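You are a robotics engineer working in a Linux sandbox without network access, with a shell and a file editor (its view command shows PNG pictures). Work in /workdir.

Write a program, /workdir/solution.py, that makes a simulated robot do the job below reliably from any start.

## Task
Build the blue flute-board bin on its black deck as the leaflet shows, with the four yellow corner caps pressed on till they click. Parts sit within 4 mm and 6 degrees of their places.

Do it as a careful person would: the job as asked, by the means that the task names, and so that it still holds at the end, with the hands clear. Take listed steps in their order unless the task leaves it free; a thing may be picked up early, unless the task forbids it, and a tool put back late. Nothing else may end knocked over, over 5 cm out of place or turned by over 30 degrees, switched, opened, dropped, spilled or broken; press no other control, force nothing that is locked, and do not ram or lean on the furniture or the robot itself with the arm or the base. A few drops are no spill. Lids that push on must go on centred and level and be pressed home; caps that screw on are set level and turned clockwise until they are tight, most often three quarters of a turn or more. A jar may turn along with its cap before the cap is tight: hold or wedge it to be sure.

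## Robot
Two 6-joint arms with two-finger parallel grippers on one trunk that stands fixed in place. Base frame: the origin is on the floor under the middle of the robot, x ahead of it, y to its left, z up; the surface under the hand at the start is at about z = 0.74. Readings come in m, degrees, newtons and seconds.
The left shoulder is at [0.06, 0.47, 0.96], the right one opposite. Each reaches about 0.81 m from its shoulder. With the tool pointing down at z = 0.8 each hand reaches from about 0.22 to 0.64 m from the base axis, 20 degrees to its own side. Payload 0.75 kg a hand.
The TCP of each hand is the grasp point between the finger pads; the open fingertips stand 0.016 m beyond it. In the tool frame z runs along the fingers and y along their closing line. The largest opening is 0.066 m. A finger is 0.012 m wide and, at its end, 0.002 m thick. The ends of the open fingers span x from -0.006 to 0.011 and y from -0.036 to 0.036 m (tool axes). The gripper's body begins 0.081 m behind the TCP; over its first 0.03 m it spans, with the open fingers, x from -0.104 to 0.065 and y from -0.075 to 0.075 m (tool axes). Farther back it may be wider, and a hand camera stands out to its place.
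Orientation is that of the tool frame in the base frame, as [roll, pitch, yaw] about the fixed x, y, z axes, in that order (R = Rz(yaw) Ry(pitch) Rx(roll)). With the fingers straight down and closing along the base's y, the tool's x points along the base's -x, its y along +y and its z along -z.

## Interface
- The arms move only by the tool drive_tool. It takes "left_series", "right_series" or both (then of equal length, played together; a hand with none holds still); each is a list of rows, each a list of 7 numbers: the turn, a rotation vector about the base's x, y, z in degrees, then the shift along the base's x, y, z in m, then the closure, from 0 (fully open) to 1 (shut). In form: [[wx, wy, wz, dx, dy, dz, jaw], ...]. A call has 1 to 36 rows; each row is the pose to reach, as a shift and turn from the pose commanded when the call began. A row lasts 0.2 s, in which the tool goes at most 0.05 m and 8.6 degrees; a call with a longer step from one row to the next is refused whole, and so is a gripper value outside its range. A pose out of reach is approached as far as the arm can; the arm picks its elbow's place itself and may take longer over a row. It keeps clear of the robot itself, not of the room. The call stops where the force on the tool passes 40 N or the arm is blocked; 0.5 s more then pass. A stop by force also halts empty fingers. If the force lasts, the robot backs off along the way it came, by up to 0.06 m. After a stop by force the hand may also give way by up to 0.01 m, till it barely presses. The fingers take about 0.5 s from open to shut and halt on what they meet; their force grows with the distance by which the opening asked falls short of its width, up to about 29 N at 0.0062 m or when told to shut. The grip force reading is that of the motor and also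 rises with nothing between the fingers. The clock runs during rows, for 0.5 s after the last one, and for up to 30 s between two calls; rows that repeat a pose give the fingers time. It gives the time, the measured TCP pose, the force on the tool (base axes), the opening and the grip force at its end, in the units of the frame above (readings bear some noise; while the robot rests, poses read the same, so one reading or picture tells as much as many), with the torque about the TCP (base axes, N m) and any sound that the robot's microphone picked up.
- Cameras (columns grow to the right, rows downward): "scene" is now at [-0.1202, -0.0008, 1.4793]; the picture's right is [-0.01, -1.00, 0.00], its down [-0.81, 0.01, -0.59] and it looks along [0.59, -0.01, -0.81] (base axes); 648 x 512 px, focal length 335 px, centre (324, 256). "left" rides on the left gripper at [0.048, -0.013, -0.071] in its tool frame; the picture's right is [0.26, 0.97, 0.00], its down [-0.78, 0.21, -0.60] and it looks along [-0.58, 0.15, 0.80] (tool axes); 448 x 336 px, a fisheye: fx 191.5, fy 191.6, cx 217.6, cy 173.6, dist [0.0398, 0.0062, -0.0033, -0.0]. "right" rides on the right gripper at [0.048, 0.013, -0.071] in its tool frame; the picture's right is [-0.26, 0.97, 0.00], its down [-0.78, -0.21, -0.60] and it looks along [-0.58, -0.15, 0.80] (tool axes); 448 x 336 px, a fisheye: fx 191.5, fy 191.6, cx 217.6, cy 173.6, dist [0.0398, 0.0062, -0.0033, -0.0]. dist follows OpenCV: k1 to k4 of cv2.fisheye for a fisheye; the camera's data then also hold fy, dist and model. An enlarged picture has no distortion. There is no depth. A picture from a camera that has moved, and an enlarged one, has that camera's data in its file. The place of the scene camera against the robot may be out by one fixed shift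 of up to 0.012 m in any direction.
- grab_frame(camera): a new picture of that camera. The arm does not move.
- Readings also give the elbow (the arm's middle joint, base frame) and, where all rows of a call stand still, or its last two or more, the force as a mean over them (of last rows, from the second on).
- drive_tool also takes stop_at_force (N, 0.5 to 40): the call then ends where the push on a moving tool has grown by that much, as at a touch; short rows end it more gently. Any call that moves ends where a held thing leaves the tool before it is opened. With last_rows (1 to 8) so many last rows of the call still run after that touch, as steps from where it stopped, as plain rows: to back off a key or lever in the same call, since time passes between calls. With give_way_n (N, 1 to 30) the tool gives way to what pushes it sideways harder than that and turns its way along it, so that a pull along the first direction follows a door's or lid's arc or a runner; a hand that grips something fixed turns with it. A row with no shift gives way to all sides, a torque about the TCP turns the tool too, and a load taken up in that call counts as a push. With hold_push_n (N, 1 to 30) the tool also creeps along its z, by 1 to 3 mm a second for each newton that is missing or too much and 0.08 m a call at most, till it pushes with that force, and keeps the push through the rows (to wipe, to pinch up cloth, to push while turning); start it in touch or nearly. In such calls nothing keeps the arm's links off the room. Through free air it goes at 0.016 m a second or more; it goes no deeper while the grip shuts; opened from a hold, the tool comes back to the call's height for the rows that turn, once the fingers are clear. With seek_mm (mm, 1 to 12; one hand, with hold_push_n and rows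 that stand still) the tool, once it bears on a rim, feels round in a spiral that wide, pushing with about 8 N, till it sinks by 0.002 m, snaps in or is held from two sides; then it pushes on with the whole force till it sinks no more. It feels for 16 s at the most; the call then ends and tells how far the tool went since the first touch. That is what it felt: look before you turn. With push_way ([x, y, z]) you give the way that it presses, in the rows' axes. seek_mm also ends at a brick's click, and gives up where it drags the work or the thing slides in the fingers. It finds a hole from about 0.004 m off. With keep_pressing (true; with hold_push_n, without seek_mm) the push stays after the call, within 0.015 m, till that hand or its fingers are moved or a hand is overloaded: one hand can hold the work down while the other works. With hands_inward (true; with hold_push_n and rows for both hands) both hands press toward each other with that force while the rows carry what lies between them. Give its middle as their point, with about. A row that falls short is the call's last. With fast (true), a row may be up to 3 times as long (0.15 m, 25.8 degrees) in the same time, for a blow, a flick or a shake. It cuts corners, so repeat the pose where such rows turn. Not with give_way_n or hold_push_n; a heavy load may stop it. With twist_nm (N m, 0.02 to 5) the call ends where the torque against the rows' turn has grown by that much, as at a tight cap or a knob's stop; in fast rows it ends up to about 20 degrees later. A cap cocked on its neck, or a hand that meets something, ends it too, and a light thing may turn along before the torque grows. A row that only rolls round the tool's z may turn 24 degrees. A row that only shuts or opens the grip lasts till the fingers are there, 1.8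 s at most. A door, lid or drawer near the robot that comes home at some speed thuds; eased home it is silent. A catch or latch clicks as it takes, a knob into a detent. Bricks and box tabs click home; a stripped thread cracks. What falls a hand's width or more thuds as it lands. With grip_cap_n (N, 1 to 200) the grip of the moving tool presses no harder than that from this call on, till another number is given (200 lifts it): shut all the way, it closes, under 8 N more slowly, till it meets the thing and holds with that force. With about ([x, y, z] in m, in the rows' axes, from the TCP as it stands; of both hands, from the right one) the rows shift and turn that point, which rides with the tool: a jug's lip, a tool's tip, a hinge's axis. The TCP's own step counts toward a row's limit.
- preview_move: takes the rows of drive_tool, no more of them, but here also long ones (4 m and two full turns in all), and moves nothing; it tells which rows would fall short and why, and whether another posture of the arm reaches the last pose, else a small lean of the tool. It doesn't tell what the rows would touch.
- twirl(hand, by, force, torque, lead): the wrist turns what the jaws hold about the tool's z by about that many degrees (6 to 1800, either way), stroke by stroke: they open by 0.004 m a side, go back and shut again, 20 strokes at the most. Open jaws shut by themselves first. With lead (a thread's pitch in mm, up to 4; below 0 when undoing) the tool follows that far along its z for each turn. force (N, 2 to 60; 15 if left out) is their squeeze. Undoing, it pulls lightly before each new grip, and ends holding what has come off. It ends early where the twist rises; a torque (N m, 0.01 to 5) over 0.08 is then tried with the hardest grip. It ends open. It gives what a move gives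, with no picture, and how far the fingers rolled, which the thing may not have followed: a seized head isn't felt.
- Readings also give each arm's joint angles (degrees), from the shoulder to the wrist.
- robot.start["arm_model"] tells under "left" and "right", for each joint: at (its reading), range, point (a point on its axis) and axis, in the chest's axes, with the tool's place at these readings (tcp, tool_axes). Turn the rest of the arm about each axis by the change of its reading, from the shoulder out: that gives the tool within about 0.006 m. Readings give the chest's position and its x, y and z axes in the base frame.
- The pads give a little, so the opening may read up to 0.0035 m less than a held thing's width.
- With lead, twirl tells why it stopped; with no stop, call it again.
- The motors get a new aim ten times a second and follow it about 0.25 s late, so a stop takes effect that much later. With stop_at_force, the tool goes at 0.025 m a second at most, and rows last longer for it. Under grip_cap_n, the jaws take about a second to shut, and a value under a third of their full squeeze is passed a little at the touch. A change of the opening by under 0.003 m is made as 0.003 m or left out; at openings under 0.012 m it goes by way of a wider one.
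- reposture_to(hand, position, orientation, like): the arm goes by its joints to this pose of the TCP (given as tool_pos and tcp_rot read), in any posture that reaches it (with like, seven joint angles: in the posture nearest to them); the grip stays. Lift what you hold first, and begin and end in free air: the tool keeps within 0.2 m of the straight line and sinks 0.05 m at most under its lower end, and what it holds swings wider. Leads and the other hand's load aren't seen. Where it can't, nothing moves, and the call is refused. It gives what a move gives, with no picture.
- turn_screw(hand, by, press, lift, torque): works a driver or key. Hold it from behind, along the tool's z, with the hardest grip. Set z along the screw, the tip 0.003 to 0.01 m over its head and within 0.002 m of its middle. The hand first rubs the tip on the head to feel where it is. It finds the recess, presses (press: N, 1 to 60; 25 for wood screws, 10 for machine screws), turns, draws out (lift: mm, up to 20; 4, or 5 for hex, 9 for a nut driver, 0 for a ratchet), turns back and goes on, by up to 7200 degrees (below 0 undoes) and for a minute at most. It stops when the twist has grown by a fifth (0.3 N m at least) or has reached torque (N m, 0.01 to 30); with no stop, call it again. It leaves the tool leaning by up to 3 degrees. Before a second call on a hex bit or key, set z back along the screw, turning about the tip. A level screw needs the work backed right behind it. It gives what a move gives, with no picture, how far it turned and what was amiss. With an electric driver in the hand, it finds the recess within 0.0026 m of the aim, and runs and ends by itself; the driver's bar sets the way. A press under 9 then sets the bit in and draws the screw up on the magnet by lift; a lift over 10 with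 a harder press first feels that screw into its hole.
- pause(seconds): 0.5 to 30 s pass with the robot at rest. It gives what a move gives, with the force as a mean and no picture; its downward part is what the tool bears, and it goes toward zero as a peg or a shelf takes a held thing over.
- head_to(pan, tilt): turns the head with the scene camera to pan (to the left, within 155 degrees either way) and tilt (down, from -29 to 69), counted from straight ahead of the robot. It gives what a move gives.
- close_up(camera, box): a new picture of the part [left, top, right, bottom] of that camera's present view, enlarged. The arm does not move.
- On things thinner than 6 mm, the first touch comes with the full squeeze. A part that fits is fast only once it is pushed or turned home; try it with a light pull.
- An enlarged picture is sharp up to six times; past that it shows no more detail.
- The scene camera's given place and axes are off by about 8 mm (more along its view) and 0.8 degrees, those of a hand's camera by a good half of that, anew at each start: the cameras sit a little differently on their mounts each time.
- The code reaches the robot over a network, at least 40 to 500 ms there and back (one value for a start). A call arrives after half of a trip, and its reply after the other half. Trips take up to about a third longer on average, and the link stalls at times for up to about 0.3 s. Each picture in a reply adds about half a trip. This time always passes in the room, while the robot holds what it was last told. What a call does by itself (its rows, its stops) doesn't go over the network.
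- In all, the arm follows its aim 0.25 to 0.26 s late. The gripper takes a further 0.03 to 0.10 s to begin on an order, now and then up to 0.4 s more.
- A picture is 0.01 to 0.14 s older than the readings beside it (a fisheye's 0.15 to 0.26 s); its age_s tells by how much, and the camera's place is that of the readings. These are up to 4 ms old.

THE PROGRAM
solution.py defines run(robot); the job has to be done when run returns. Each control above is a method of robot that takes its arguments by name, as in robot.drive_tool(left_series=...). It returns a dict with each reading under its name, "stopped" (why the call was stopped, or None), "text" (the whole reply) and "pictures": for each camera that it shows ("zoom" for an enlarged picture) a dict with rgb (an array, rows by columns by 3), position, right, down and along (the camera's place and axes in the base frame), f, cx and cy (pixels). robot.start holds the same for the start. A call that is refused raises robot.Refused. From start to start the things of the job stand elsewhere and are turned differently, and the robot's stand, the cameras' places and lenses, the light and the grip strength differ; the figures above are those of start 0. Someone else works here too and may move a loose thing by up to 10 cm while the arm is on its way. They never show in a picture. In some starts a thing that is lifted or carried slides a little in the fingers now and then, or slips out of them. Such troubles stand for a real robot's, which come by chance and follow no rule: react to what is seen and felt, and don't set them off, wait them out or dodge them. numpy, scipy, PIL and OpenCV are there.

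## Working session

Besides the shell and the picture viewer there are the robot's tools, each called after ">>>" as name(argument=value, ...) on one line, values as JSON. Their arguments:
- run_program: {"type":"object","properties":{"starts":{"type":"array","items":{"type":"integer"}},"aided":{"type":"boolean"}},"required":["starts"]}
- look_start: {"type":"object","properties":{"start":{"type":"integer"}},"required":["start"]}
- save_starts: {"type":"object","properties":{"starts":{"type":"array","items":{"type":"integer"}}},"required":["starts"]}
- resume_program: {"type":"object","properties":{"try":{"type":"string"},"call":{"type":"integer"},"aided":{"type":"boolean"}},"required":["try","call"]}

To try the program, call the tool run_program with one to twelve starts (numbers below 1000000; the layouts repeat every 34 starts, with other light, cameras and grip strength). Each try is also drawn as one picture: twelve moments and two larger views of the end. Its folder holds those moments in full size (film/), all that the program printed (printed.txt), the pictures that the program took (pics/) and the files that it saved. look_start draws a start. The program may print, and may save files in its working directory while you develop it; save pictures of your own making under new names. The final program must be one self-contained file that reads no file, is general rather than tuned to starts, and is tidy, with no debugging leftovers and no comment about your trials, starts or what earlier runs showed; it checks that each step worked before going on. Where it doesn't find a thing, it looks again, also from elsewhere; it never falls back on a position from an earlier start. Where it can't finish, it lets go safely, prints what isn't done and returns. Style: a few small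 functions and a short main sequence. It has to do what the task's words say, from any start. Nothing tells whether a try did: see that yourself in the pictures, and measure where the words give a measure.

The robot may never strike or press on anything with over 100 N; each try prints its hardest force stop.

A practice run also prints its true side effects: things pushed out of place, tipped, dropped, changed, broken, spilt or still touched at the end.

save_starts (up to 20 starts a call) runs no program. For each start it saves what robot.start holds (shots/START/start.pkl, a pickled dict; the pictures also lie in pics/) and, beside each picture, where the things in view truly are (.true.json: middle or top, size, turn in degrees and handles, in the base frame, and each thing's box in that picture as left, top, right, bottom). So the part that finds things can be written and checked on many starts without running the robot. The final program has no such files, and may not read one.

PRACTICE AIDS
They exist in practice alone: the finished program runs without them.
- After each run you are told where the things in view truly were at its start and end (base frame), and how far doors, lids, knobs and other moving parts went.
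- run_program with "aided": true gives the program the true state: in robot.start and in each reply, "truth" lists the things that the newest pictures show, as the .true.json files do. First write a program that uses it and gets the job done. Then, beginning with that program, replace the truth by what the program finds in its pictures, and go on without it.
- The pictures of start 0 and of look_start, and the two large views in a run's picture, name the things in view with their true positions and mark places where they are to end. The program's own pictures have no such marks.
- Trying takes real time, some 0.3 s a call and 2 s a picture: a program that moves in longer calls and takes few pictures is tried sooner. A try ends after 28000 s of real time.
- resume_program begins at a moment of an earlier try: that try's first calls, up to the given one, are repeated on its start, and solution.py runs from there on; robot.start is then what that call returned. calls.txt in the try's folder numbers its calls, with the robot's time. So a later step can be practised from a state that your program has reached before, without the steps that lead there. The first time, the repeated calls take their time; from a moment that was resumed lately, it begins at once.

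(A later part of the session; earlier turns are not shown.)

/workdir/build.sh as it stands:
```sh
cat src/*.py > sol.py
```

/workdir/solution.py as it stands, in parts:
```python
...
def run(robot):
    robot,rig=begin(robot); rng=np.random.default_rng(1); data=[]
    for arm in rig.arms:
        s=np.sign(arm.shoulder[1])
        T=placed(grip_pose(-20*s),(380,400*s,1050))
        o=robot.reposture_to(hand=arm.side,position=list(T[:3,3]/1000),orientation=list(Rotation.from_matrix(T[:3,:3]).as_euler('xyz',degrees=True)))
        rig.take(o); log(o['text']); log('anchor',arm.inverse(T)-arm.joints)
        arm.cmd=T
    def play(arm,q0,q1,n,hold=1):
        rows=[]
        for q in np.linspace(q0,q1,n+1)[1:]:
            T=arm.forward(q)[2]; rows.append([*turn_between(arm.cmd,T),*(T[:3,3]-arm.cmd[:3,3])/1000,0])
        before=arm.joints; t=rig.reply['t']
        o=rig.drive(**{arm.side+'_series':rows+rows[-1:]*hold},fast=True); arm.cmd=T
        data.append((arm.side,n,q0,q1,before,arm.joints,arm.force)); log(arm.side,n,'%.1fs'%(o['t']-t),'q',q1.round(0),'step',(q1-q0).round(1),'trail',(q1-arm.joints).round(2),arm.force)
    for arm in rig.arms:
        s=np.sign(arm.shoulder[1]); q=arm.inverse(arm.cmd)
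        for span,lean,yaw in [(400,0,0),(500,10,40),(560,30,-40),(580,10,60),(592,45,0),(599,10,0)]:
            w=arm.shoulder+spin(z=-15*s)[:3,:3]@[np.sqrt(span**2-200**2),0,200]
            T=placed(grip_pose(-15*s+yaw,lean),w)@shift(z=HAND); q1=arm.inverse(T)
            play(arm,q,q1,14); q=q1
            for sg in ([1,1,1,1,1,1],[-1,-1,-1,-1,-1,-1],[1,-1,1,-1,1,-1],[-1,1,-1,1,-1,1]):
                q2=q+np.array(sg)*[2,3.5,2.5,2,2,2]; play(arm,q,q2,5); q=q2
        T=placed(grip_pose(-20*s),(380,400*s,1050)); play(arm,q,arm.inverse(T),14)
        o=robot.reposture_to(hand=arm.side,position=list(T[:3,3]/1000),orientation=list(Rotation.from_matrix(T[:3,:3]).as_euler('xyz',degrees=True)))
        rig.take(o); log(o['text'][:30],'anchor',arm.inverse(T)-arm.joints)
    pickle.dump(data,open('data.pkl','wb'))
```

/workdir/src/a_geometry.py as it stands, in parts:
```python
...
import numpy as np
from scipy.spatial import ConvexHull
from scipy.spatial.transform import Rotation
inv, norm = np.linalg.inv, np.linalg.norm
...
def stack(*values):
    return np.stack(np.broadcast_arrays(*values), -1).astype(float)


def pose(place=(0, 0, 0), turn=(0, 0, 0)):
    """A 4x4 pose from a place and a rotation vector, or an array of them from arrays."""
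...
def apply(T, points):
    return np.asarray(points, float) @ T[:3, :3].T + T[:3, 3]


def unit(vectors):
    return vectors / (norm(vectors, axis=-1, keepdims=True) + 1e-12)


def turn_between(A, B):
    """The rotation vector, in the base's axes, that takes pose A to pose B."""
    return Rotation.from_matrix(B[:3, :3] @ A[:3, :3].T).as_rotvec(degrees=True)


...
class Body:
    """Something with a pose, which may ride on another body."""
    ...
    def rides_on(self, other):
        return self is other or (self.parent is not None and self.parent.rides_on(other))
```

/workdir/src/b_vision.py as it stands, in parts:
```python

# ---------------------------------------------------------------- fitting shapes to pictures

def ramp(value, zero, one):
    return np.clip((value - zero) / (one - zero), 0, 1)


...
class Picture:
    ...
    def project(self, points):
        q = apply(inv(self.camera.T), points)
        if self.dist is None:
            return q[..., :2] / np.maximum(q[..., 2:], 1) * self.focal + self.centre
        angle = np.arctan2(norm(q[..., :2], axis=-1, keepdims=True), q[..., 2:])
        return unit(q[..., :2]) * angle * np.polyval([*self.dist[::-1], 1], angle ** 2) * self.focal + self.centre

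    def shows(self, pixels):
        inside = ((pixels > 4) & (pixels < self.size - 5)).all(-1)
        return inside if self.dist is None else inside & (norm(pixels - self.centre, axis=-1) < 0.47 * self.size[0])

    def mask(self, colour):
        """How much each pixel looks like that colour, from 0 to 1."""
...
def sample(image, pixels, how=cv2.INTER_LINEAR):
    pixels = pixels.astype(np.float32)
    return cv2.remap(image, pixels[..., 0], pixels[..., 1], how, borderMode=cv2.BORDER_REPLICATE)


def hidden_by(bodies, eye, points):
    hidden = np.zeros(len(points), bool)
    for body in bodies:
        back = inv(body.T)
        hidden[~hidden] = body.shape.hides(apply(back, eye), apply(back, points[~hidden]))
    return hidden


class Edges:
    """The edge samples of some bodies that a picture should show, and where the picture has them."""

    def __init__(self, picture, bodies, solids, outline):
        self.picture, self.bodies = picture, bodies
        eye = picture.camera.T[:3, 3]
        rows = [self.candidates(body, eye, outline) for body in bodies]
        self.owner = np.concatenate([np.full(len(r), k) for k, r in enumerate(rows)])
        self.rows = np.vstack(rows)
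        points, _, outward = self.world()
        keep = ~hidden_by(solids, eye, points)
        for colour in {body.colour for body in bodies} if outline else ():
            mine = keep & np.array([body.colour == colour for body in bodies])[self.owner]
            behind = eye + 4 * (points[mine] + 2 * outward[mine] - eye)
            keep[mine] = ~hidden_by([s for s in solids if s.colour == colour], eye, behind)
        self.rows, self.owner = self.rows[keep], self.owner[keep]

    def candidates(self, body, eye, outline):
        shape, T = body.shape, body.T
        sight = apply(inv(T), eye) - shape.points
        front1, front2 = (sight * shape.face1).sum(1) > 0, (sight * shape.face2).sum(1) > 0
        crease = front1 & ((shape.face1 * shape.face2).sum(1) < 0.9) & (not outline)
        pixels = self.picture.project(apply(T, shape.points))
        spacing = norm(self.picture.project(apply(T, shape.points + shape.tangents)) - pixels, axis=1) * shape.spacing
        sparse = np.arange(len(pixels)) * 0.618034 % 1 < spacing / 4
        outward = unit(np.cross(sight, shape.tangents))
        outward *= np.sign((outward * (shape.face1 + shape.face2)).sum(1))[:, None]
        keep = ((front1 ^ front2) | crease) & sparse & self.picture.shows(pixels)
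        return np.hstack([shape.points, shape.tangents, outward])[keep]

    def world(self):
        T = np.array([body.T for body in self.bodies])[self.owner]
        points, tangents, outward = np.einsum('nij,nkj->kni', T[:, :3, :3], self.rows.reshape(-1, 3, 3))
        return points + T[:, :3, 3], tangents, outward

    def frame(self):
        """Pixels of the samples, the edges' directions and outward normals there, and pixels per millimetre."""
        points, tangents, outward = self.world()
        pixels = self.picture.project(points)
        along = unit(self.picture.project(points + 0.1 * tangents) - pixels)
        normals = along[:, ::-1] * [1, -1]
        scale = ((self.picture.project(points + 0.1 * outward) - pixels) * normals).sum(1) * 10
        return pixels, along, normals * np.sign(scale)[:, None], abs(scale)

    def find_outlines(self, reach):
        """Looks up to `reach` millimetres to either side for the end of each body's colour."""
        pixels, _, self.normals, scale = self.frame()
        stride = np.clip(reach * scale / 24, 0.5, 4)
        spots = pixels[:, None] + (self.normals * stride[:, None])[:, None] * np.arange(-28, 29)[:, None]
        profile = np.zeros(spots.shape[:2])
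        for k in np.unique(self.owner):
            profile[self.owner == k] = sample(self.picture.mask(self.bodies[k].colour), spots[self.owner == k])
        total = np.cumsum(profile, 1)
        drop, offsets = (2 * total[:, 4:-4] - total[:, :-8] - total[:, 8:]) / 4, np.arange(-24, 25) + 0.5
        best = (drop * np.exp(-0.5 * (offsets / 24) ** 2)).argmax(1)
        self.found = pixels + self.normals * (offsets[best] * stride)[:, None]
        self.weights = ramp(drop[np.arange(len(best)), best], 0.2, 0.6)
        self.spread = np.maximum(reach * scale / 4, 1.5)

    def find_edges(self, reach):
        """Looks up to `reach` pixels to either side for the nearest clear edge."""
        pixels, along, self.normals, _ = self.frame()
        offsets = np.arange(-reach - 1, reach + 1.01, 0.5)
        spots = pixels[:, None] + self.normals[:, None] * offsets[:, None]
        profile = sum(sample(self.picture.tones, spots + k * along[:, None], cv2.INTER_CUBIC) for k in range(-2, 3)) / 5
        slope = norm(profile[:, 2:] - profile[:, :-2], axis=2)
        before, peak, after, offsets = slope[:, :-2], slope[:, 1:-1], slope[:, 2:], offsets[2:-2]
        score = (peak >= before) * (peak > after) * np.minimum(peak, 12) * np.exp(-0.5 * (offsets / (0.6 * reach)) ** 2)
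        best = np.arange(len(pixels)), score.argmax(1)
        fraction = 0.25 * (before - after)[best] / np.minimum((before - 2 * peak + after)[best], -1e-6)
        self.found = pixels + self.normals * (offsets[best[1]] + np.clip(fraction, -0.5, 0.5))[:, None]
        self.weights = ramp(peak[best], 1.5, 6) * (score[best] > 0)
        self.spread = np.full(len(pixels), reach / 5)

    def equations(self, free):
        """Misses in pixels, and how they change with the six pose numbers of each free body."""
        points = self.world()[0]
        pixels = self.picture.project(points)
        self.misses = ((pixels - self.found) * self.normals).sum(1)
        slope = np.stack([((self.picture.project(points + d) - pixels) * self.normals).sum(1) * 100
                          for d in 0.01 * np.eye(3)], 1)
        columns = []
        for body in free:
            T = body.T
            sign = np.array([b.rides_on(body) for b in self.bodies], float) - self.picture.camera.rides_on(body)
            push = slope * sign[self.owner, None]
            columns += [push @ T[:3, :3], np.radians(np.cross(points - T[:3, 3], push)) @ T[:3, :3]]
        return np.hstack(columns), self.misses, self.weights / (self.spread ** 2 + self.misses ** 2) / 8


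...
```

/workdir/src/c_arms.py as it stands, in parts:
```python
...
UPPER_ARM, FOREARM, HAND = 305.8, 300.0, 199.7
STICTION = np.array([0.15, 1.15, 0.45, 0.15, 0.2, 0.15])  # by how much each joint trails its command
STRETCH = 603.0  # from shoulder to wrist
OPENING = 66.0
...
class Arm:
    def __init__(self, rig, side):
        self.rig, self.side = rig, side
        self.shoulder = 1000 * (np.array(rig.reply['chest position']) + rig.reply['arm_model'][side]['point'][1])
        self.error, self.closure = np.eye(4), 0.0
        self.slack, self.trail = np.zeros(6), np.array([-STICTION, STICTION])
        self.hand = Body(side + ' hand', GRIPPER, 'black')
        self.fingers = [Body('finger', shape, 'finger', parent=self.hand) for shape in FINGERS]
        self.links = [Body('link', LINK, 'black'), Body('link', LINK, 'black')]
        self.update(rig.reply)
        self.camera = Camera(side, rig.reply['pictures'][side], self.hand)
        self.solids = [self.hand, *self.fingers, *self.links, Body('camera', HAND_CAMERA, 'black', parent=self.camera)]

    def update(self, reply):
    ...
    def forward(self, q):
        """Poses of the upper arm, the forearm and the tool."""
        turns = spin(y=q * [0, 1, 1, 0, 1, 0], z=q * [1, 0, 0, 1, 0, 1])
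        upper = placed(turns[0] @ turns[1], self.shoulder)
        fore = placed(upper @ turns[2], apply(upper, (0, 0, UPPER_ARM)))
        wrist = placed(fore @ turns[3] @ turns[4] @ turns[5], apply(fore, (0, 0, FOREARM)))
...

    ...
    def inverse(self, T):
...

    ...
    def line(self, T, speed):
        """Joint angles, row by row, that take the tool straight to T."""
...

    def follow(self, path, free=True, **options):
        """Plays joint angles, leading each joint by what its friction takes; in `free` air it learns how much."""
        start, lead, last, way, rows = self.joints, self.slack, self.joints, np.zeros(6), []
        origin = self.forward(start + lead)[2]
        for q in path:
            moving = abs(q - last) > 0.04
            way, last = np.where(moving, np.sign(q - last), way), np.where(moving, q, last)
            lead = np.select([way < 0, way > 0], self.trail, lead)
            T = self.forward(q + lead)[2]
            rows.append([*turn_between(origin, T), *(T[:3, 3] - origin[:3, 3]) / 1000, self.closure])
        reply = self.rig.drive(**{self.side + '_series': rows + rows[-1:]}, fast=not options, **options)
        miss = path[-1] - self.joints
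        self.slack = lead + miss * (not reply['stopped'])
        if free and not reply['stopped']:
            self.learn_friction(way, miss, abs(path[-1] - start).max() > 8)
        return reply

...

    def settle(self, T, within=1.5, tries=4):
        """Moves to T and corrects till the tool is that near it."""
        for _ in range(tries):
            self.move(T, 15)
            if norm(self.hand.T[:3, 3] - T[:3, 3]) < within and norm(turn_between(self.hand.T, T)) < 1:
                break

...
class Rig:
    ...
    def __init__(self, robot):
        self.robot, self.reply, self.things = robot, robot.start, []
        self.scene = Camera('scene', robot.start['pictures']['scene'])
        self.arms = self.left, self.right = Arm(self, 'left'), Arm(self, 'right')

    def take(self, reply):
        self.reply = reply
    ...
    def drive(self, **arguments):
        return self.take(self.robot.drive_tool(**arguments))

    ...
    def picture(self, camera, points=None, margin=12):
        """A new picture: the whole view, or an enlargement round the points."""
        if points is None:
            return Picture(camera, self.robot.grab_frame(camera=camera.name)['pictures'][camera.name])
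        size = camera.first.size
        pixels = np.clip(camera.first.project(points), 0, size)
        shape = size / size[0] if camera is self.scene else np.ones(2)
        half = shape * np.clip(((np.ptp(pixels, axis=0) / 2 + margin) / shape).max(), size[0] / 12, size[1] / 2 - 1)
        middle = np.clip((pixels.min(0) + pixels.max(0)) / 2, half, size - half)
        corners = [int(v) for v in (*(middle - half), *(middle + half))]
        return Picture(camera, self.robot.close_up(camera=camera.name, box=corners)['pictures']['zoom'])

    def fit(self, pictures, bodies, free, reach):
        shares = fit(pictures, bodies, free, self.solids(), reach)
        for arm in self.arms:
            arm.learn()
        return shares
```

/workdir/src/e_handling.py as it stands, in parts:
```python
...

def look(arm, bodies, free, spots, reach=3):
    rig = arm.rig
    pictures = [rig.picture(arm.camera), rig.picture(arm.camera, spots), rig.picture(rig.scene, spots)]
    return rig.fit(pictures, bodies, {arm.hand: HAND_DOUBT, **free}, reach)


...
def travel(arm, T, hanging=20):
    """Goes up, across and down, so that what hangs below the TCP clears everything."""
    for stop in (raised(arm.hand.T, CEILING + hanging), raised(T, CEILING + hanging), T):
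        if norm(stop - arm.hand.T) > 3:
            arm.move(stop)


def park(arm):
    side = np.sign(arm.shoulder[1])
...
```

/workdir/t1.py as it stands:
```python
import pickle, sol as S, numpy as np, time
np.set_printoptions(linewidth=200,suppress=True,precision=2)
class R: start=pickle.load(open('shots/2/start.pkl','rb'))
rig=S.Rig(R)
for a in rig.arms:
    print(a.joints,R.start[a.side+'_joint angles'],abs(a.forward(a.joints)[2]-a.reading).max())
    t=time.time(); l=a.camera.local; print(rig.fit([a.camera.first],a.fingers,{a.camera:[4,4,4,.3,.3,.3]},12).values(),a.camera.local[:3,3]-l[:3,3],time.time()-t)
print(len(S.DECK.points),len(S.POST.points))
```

```bash
cd /workdir && python - <<'EOF'
s=open('src/b_vision.py').read()
a=s.index('class Edges:')
s=s[:a]+'''class Edges:
    """The edge samples of some bodies that a picture should show; with `outline`, only those against another colour."""

    def __init__(self, picture, bodies, solids, outline=False):
        self.picture, self.bodies = picture, bodies
        eye = picture.camera.T[:3, 3]
        rows = [self.facing(body, eye, outline) for body in bodies]
        owner = np.concatenate([np.full(len(r), k) for k, r in enumerate(rows)])
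        points, tangents, outward = np.concatenate(rows).transpose(1, 0, 2)
        keep = ~hidden_by(solids, eye, points)
        for alike in ALIKE if outline else ():
            mine = keep & np.array([body.colour in alike for body in bodies])[owner]
            behind = eye + 4 * (points[mine] + 2 * outward[mine] - eye)
            keep[mine] = ~hidden_by([s for s in solids if s.colour in alike], eye, behind)
        self.owner, self.points, self.pixels = owner[keep], points[keep], picture.project(points[keep])
        self.along = unit(self.drift(tangents[keep]))
        self.normals = self.along[:, ::-1] * [1, -1]
        scale = (self.drift(outward[keep]) * self.normals).sum(1)
        self.normals, self.scale = self.normals * np.sign(scale)[:, None], abs(scale)

    def facing(self, body, eye, outline):
        """Places, directions and outward normals of the samples on the body's near side, some pixels apart."""
        shape, T = body.shape, body.T
        sight = apply(inv(T), eye) - shape.points
        front1, front2 = (sight * shape.face1).sum(1) > 0, (sight * shape.face2).sum(1) > 0
        crease = front1 & ((shape.face1 * shape.face2).sum(1) < 0.9) & (not outline)
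        pixels = self.picture.project(apply(T, shape.points))
        spacing = norm(self.picture.project(apply(T, shape.points + shape.tangents)) - pixels, axis=1) * shape.spacing
        sparse = np.arange(len(pixels)) * 0.618034 % 1 < spacing / 5
        outward = unit(np.cross(sight, shape.tangents))
        outward *= np.sign((outward * (shape.face1 + shape.face2)).sum(1))[:, None]
        rows = np.stack([apply(T, shape.points), shape.tangents @ T[:3, :3].T, outward @ T[:3, :3].T], 1)
        return rows[((front1 ^ front2) | crease) & sparse & self.picture.shows(pixels)]

    def drift(self, directions):
        """Pixels moved for each millimetre."""
        return (self.picture.project(self.points + 0.01 * directions) - self.pixels) * 100

    def across(self, offsets):
        return self.pixels[:, None] + self.normals[:, None] * offsets[..., None]

    def colouring(self, spots):
        values = np.zeros(spots.shape[:2])
        for k in np.unique(self.owner):
            values[self.owner == k] = sample(self.picture.mask(self.bodies[k].colour), spots[self.owner == k])
        return values

    def colour_ends(self, reach):
        """Pixel offsets, up to `reach` millimetres away, at which each body's colour ends, and how clearly."""
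        offsets = np.clip(reach * self.scale / 24, 0.5, 4)[:, None] * np.arange(-28, 29)
        total = np.cumsum(self.colouring(self.across(offsets)), 1)
        drop = (2 * total[:, 4:-4] - total[:, :-8] - total[:, 8:]) / 4
        found, strength = peaks(drop, (offsets[:, 4:-4] + offsets[:, 5:-3]) / 2)
        return found, ramp(strength, 0.2, 0.6)

    def contrasts(self, reach):
        """Pixel offsets, up to `reach` millimetres away, at which the picture has an edge, and how clearly."""
        count = int(np.clip(2 * reach * np.median(self.scale), 8, 70))
        offsets = np.arange(-count, count + 1) * np.full((len(self.pixels), 1), 0.5)
        spots = self.across(offsets)
        profile = sum(sample(self.picture.tones, spots + k * self.along[:, None], cv2.INTER_CUBIC) for k in (-2, 0, 2)) / 3
        found, strength = peaks(norm(profile[:, 2:] - profile[:, :-2], axis=2), offsets[:, 1:-1])
        return found, ramp(strength, 1.5, 6) * (0.5 + 0.5 * self.colouring(self.across(found - 2)))

    def slopes(self, free):
        """How the samples move across their edges with the six pose numbers of each free body."""
        slope = np.stack([(self.drift(axis) * self.normals).sum(1) for axis in np.eye(3)], 1)
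        columns = []
        for body in free:
            T = body.T
            sign = np.array([b.rides_on(body) for b in self.bodies], float) - self.picture.camera.rides_on(body)
            push = slope * sign[self.owner, None]
            columns += [push @ T[:3, :3], np.radians(np.cross(self.points - T[:3, 3], push)) @ T[:3, :3]]
        return np.hstack(columns)


def peaks(values, offsets):
    """The offsets and heights of the four best peaks in each row."""
    crest = values * (values >= maximum_filter1d(values, 7))
    best = np.argsort(-crest[:, 1:-1] * (1.3 - abs(np.linspace(-1, 1, values.shape[1] - 2))))[:, :4] + 1
    before, top, after = (np.take_along_axis(values, best + k, 1) for k in (-1, 0, 1))
    fraction = np.clip((before - after) / np.minimum(before - 2 * top + after, -1e-6) / 2, -0.5, 0.5)
    return offsets[:, :1] + (best + fraction) * np.diff(offsets[:, :2]), np.take_along_axis(crest, best, 1)


def best_match(slopes, found, strength, blurs, now, starts):
    """Robust least squares from several starts, in units of the doubts; the best result and each sample's match."""
    x = starts
    for blur in blurs:
        misses = found - ((x - now) @ slopes.T)[..., None]
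        match = strength / (1 + (misses / blur[:, None]) ** 2) ** 2
        pick = match.argmax(2)[..., None]
        miss, match = (np.take_along_axis(a, pick, 2)[..., 0] for a in (misses, match))
        best = (match.sum(1) / 4 - (x ** 2).sum(1) / 2).argmax()
        weighted = slopes.T * (match / blur ** 2 / 4)[:, None]
        x = x + np.linalg.solve(weighted @ slopes + np.eye(len(now)), weighted @ miss[..., None] - x[..., None])[..., 0]
    return x[best], (abs(miss[best]) < 0.8) & (match[best] > 0.08)


def fit(pictures, bodies, free, solids, reach=0):
    """Moves the free bodies till the edges of `bodies` lie on those in the pictures.

    `free` gives each one's doubt as six numbers (three shifts, three turns, in its own axes). With a `reach`,
    colours that far off are sought first. Returns for each body the share of its edges that are matched.
    """
    first, doubts = [body.local for body in free], np.concatenate(list(free.values())).astype(float)
    x, hits, owner, random = np.zeros(len(doubts)), np.zeros(0), np.zeros(0), np.random.default_rng(0)
    by_colour = [(True, reach * part, 12) for part in (1, 0.6, 0.3) if reach]
    for outline, span, count in by_colour + [(False, 5, 24), (False, 2.5, 12), (False, 0, 1)]:
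        views = [edges for edges in (Edges(p, bodies, solids, outline) for p in pictures) if len(edges.owner)]
        if not views:
            continue
        columns = [(e.slopes(free) * doubts, e.scale, e.owner, *(e.colour_ends(span) if outline else e.contrasts(span)))
                   for e in views]
        slopes, scale, owner, found, strength = (np.concatenate(column) for column in zip(*columns))
        blurs = [np.hypot(span * part * scale, 2 if outline else 0.8) for part in (0.5, 0.35, 0.2, 0.12, 0.06, 0, 0)]
        shaken = np.repeat(random.random((count, len(free))) < 1.2 / len(free), 6, 1) * (np.arange(count) > 0)[:, None]
        starts = x + shaken * random.normal(0, 0.5, shaken.shape)
        x, hits = best_match(slopes, found, strength, blurs[:5] if outline else blurs, x, starts)
        for body, local, change in zip(free, first, (x * doubts).reshape(-1, 6)):
            body.local = local @ pose(change[:3], change[3:])
    return {body: hits[owner == k].sum() / ((owner == k).sum() + 10) for k, body in enumerate(bodies)}
'''
s=s.replace('''def ramp(value''','''ALIKE = ('black', 'grey', 'finger'), ('blue',), ('yellow',)


def ramp(value''')
s=s.replace("\n# ---------------------------------------------------------------- fitting shapes to pictures\n\n","\n\n# ---------------------------------------------------------------- fitting shapes to pictures\n\n")
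open('src/b_vision.py','w').write(s)
s=open('src/a_geometry.py').read()
s=s.replace("from scipy.spatial import ConvexHull","from scipy.ndimage import maximum_filter1d\nfrom scipy.spatial import ConvexHull")
open('src/a_geometry.py','w').write(s)

s=open('src/c_arms.py').read()
a=s.index('    def follow(self'); b=s.index('    def settle(')
s=s[:a]+'''    def trail(self, q, way):
        """By how much each joint stays behind its command as it turns that way."""
        weight = np.ones(6)
        weight[1] = (UPPER_ARM * np.sin(np.radians(q[1])) + FOREARM * np.sin(np.radians(q[1] + q[2]))) / 500
        return (SAG + way * FRICTION) * weight + np.where(way > 0, self.learnt[1], self.learnt[0])

    def follow(self, path, free=True, **options):
        """Plays joint angles, leading each joint by what it trails; in `free` air it learns how much that is."""
        lead, last, way, rows = self.inverse(self.command) - self.joints, self.joints, np.zeros(6), []
        for q in path:
            moving = abs(q - last) > 0.04
            way, last = np.where(moving, np.sign(q - last), way), np.where(moving, q, last)
            T = self.forward(q + np.where(way, self.trail(q, way), lead))[2]
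            rows.append([*turn_between(self.command, T), *(T[:3, 3] - self.command[:3, 3]) / 1000, self.closure])
        reply = self.rig.drive(**{self.side + '_series': rows + rows[-1:]}, fast=not options, **options)
        self.command = T
        if reply['stopped'] or 'out of reach' in reply['text']:
            self.command, self.anchored = self.forward(self.joints + SAG)[2], False
        elif free:
            self.learnt = np.clip(self.learnt + 0.6 * (path[-1] - self.joints) * [way < 0, way > 0], -1, 1)
        return reply

    def move(self, T, speed=40, **options):
        path = self.line(T, speed)
        self.learnt *= self.anchored * np.exp(-norm(T[:3, 3] - self.hand.T[:3, 3]) / 300)
        while path:
            reply = self.follow(path[:22], **options)
            path = [] if reply['stopped'] else path[22:]
        return reply

    def anchor(self):
        """Commands the present pose outright, which is needed at the start and after a stop."""
        if not self.anchored:
            self.command, self.anchored = self.forward(self.joints + SAG)[2], True
            angles = Rotation.from_matrix(self.command[:3, :3]).as_euler('xyz', degrees=True)
            self.rig.take(self.rig.robot.reposture_to(
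                hand=self.side, position=list(self.command[:3, 3] / 1000), orientation=list(angles)))

'''+s[b:]
s=s.replace("STICTION = np.array([0.15, 1.15, 0.45, 0.15, 0.2, 0.15])  # by how much each joint trails its command","SAG = np.array([0, -1.52, -0.38, 0, -0.05, 0])\nFRICTION = np.array([0.14, 1.22, 0.32, 0.18, 0.23, 0.18])")
s=s.replace("self.slack, self.trail = np.zeros(6), np.array([-STICTION, STICTION])","self.learnt, self.command, self.anchored = np.zeros((2, 6)), None, False")
s=s.replace("STRETCH = 603.0","STRETCH = 601.0")
s=s.replace("self.arms = self.left, self.right = Arm(self, 'left'), Arm(self, 'right')","self.arms = self.left, self.right = Arm(self, 'left'), Arm(self, 'right')")
s=s.replace("def fit(self, pictures, bodies, free, reach):","def fit(self, pictures, bodies, free, reach=0):")
open('src/c_arms.py','w').write(s)
s=open('src/e_handling.py').read()
s=s.replace("spots, reach=3)","spots, reach=0)").replace("""            arm.move(stop)

""","""            arm.move(stop)
        arm.anchor()

""",1)
open('src/e_handling.py','w').write(s)
EOF
cat > dbg.py <<'EOF'
"""development helpers: logging, overlays, recording of fits, truth"""
import os,sys,time,pickle,io,numpy as np,cv2
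np.set_printoptions(linewidth=200,suppress=True,precision=2)
LOG=[None]; N=[0]; CALLS=[0]; T0=time.time()
def log(*a):
    if LOG[0] is None: LOG[0]=open('log.txt','a',buffering=1)
    print('[%d %ds]'%(CALLS[0],time.time()-T0),*a,file=LOG[0])
def overlay(S,pic,bodies,solids,scale=1.5):
    im=cv2.resize(pic.rgb,None,fx=scale,fy=scale,interpolation=cv2.INTER_CUBIC); im=(255*(im/255.)**0.75).astype(np.uint8)
    e=S.Edges(pic,bodies,solids,False)
    if len(e.owner):
        f,s=e.contrasts(0); ok=((abs(f)<.8)&(s>.15)).any(1)
        for p,o in zip(e.pixels,ok): cv2.circle(im,tuple(((p+.5)*scale*16-8).astype(int)),13,(0,255,0) if o else (255,0,0),-1,cv2.LINE_AA,4)
    return im
def row(ims):
    H=max(i.shape[0] for i in ims); return np.hstack([np.pad(i,((0,H-i.shape[0]),(0,0),(0,0))) for i in ims])
def shapes(S):
    out={}
    for k,v in vars(S).items():
        if isinstance(v,S.Shape): out[k]=v
        elif isinstance(v,S.Kind): out[k+'.shape']=v.shape
    out['F0'],out['F1']=S.FINGERS
    return out
def dump(S,name,pictures,bodies,free,solids,reach):
    names={id(v):k for k,v in shapes(S).items()}; order=[]
    def ix(b):
        if b is None: return None
        if not any(b is o for o in order): ix(b.parent); order.append(b)
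        return [b is o for o in order].index(True)
    rec=dict(pictures=[(ix(p.camera),p.info) for p in pictures],bodies=[ix(b) for b in bodies],free=[(ix(b),d) for b,d in free.items()],solids=[ix(b) for b in solids],reach=reach)
    rec['tree']=[(b.name,names.get(id(b.shape)),b.colour,b.local,ix(b.parent),{k:v for k,v in vars(b).items() if k in ('cast','level')}) for b in order]
    pickle.dump(rec,open(name,'wb'))
def load(S,name):
    rec=pickle.load(open(name,'rb')); sh=shapes(S); B=[]; run=os.path.dirname(os.path.dirname(name))
    for n,s,c,l,p,x in rec['tree']: b=S.Body(n,sh.get(s),c,l,None if p is None else B[p]); vars(b).update(x); B.append(b)
    pics=[S.Picture(B[c],dict(d,rgb=cv2.imread(os.path.join(run,'pics',d['file']))[...,::-1].copy())) for c,d in rec['pictures']]
    return pics,[B[k] for k in rec['bodies']],{B[k]:d for k,d in rec['free']},[B[k] for k in rec['solids']],rec['reach']
def delta(S,A,B): D=S.inv(A)@B; return np.r_[D[:3,3],S.turn_between(np.eye(4),D)]
def hook(S,robot):
    f0=S.fit; p0=S.Picture.__init__; os.makedirs('ov',exist_ok=True)
    for k,d in robot.start.get('pictures',{}).items(): d['file']='000_%s.png'%k
    def init(self,camera,data): p0(self,camera,data); self.info={k:v for k,v in data.items() if k!='rgb'}
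    S.Picture.__init__=init
    def fit(pictures,bodies,free,solids,reach=0):
        name='%03d'%N[0]; N[0]+=1; dump(S,'ov/%s.pkl'%name,pictures,bodies,free,solids,reach)
        before={b:b.local for b in free}; t=time.time(); r=f0(pictures,bodies,free,solids,reach); t=time.time()-t
        short=lambda b:b.name.split()[-1]
        log('fit#%s %.1fs'%(name,t),' '.join('%s=%.2f'%(short(b),v) for b,v in r.items()),'|',' '.join('%s[%s]'%(short(b),' '.join('%.1f'%v for v in delta(S,before[b],b.local))) for b in free if abs(delta(S,before[b],b.local)).max()>0.7))
        return r
    S.fit=fit
    class R:
        start=robot.start; Refused=robot.Refused; truth=None
        def __getattr__(s,k):
            def call(**a):
                CALLS[0]+=1; o=getattr(robot,k)(**a)
                for c,d in (o.get('pictures') or {}).items(): d['file']='%03d_%s.png'%(CALLS[0],c)
                if o.get('truth') and k=='grab_frame': R.truth=o['truth']
                if k in ('drive_tool','reposture_to'):
                    known=('t:','left_','right_','left joints','right joints','chest','head')
                    extra=[l[:150] for l in o['text'].split('\n') if not l.startswith(known)]
                    if extra: log('  says',extra)
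                return o
            return call
    return R()
EOF
cat > ov.py <<'EOF'
"""ov.py run fit-numbers...: refit and draw"""
import sys,glob,numpy as np,cv2,time,sol as S,dbg
run=glob.glob('runs/'+sys.argv[1]+'*')[0]; rows=[]; scale=1.2
for n in sys.argv[2:]:
    if n.startswith('x'): scale=float(n[1:]); continue
    pics,bodies,free,solids,reach=dbg.load(S,'%s/ov/%03d.pkl'%(run,int(n.rstrip('p')))); before={b:b.local for b in free}
    if not n.endswith('p'):
        t=time.time(); r=S.fit(pics,bodies,free,solids,reach); print(n,'%.2fs'%(time.time()-t),[(b.name,round(float(v),2)) for b,v in r.items()],[(b.name,dbg.delta(S,before[b],b.local).round(1).tolist()) for b in free])
    rows.append(dbg.row([dbg.overlay(S,p,bodies,solids,scale) for p in pics]))
W=max(r.shape[1] for r in rows); cv2.imwrite('v/m.png',np.vstack([np.pad(r,((0,0),(0,W-r.shape[1]),(0,0))) for r in rows])[...,::-1])
EOF
sh build.sh && python t1.py; ls runs/014_start2/pics | head -30; head -20 runs/014_start2/calls.txt
```

```text
[-53.09  33.78  58.66  -0.04  88.34 -52.98] [53.1, 22.5, 0.0, 69.9, 0.1, 88.3, 52.9] 1.2789769243681803e-13
dict_values([np.float64(0.29508196721311475), np.float64(0.48333333333333334)]) [ 2.11  2.93 -2.96] 0.03502631187438965
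[19.79 28.9  69.67  0.08 82.25 19.68] [19.8, 17.7, 0.0, 80.8, 0.1, 82.3, 19.7] 1.1368683772161603e-13
dict_values([np.float64(0.6268656716417911), np.float64(0.7878787878787878)]) [-2.21 -1.55  4.86] 0.03505086898803711
000_left.json
000_left.png
000_right.json
000_right.png
000_scene.json
000_scene.png
008_scene.json
008_scene.png
009_zoom.json
009_zoom.png
010_zoom.json
010_zoom.png
015_right.json
015_right.png
019_right.json
019_right.png
020_zoom.json
020_zoom.png
021_zoom.json
021_zoom.png
026_right.json
026_right.png
027_zoom.json
027_zoom.png
028_zoom.json
028_zoom.png
035_right.json
035_right.png
036_zoom.json
036_zoom.png
1 3.2 s drive_tool
2 4.2 s drive_tool
3 5.2 s drive_tool
4 7.5 s drive_tool
5 8.5 s drive_tool
6 9.5 s drive_tool
7 9.5 s grab_frame
8 9.6 s close_up
9 9.7 s close_up
10 11.6 s drive_tool
11 14.4 s drive_tool
12 15.3 s drive_tool
13 15.4 s grab_frame
14 16.8 s drive_tool
15 17.7 s drive_tool
16 18.7 s drive_tool
17 18.8 s grab_frame
18 18.9 s close_up
19 19.0 s close_up
20 20.9 s drive_toolTraceback (most recent call last):
  File "/workdir/t1.py", line 8, in <module>
    print(len(S.DECK.points),len(S.POST.points))
                                 ^^^^^^^^^^^^^
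AttributeError: 'Kind' object has no attribute 'points'
```

```bash
cd /workdir && python - <<'EOF'
s=open('dbg.py').read()
s=s.replace("for c,d in (o.get('pictures') or {}).items(): d['file']='%03d_%s.png'%(CALLS[0],c)","for c,d in (o.get('pictures') or {}).items(): d['file']=P[0]; P[0]+=1")
s=s.replace("N=[0];","N=[0]; P=[0];")
s=s.replace("""    pics=[S.Picture(B[c],dict(d,rgb=cv2.imread(os.path.join(run,'pics',d['file']))""","""    files=sorted((f for f in os.listdir(run+'/pics') if f.endswith('.png') and not f.startswith('000_')),key=lambda f:int(f.split('_')[0]))
    pics=[S.Picture(B[c],dict(d,rgb=cv2.imread(os.path.join(run,'pics',d['file'] if isinstance(d['file'],str) else files[d['file']]))""")
open('dbg.py','w').write(s)
EOF
cat > t1.py <<'EOF'
import pickle, sol as S, numpy as np, time, dbg, cv2
ims=[]
for s in range(12):
    class R: start=pickle.load(open(f'shots/{s}/start.pkl','rb'))
    rig=S.Rig(R)
    for a in rig.arms:
        l=a.camera.local; r=rig.fit([a.camera.first],a.fingers,{a.camera:[4,4,8,.5,.5,.5]},12); print(s,a.side,np.array(list(r.values())),dbg.delta(S,l,a.camera.local))
        ims.append(dbg.overlay(S,a.camera.first,a.fingers,rig.solids(),1)[100:])
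cv2.imwrite('v/m.png',np.vstack([np.hstack(ims[i:i+4]) for i in range(0,24,4)])[...,::-1])
EOF
python t1.py
```

```text
0 left [0.81 0.82] [ 3.19 -1.82 -1.45 -0.09 -0.02 -0.25]
0 right [0.62 0.75] [ 1.66  2.53  1.87 -0.12  0.04  0.39]
1 left [0.74 0.79] [ 0.2  -0.2  -0.91 -0.06  0.03  0.12]
1 right [0.58 0.77] [ 1.77 -1.47 -7.4   0.2   0.04  0.28]
2 left [0.58 0.68] [  1.43   3.68 -12.08  -0.14   0.06   0.06]
2 right [0.63 0.79] [-1.02 -0.81  5.45  0.09  0.1  -0.12]
3 left [0.21 0.47] [-1.06 -3.36 -5.49 -0.    0.01  0.01]
3 right [0.79 0.74] [-3.29  2.85 -2.96  0.06 -0.09  0.06]
4 left [0.64 0.75] [ 0.1   2.29 -0.64  0.1   0.08 -0.15]
4 right [0.74 0.72] [-2.76  3.72 10.   -0.35 -0.21 -0.16]
5 left [0.79 0.8 ] [ 1.21 -4.43 -6.8   0.17 -0.05  0.19]
5 right [0.82 0.67] [ 5.16 -3.27 -3.67  0.23  0.15 -0.14]
6 left [0.71 0.78] [-3.49  1.49 -7.54 -0.09  0.   -0.24]
6 right [0.8  0.64] [-3.77 -5.97 -1.75  0.15  0.09  0.03]
7 left [0.75 0.7 ] [4.   5.97 0.69 0.06 0.08 0.19]
7 right [0.73 0.75] [-0.04 -1.83 -1.27  0.07  0.05  0.16]
8 left [0.62 0.8 ] [-1.33  0.56 -1.18  0.06 -0.11  0.35]
8 right [0.56 0.76] [2.26 0.34 1.27 0.09 0.05 0.38]
9 left [0.7  0.63] [ 2.44  0.23  0.88  0.02  0.08 -0.02]
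9 right [0.77 0.77] [-1.83 -0.04  3.73  0.17 -0.01  0.38]
10 left [0.63 0.79] [  0.76  -2.37 -10.06  -0.07   0.     0.24]
10 right [0.75 0.75] [ 2.67  4.26 -6.75  0.09  0.03  0.06]
11 left [0.59 0.69] [ 2.4   1.76 -3.39 -0.07  0.05 -0.22]
11 right [0.75 0.8 ] [-2.14  4.2  -3.76  0.02 -0.05  0.07]
```

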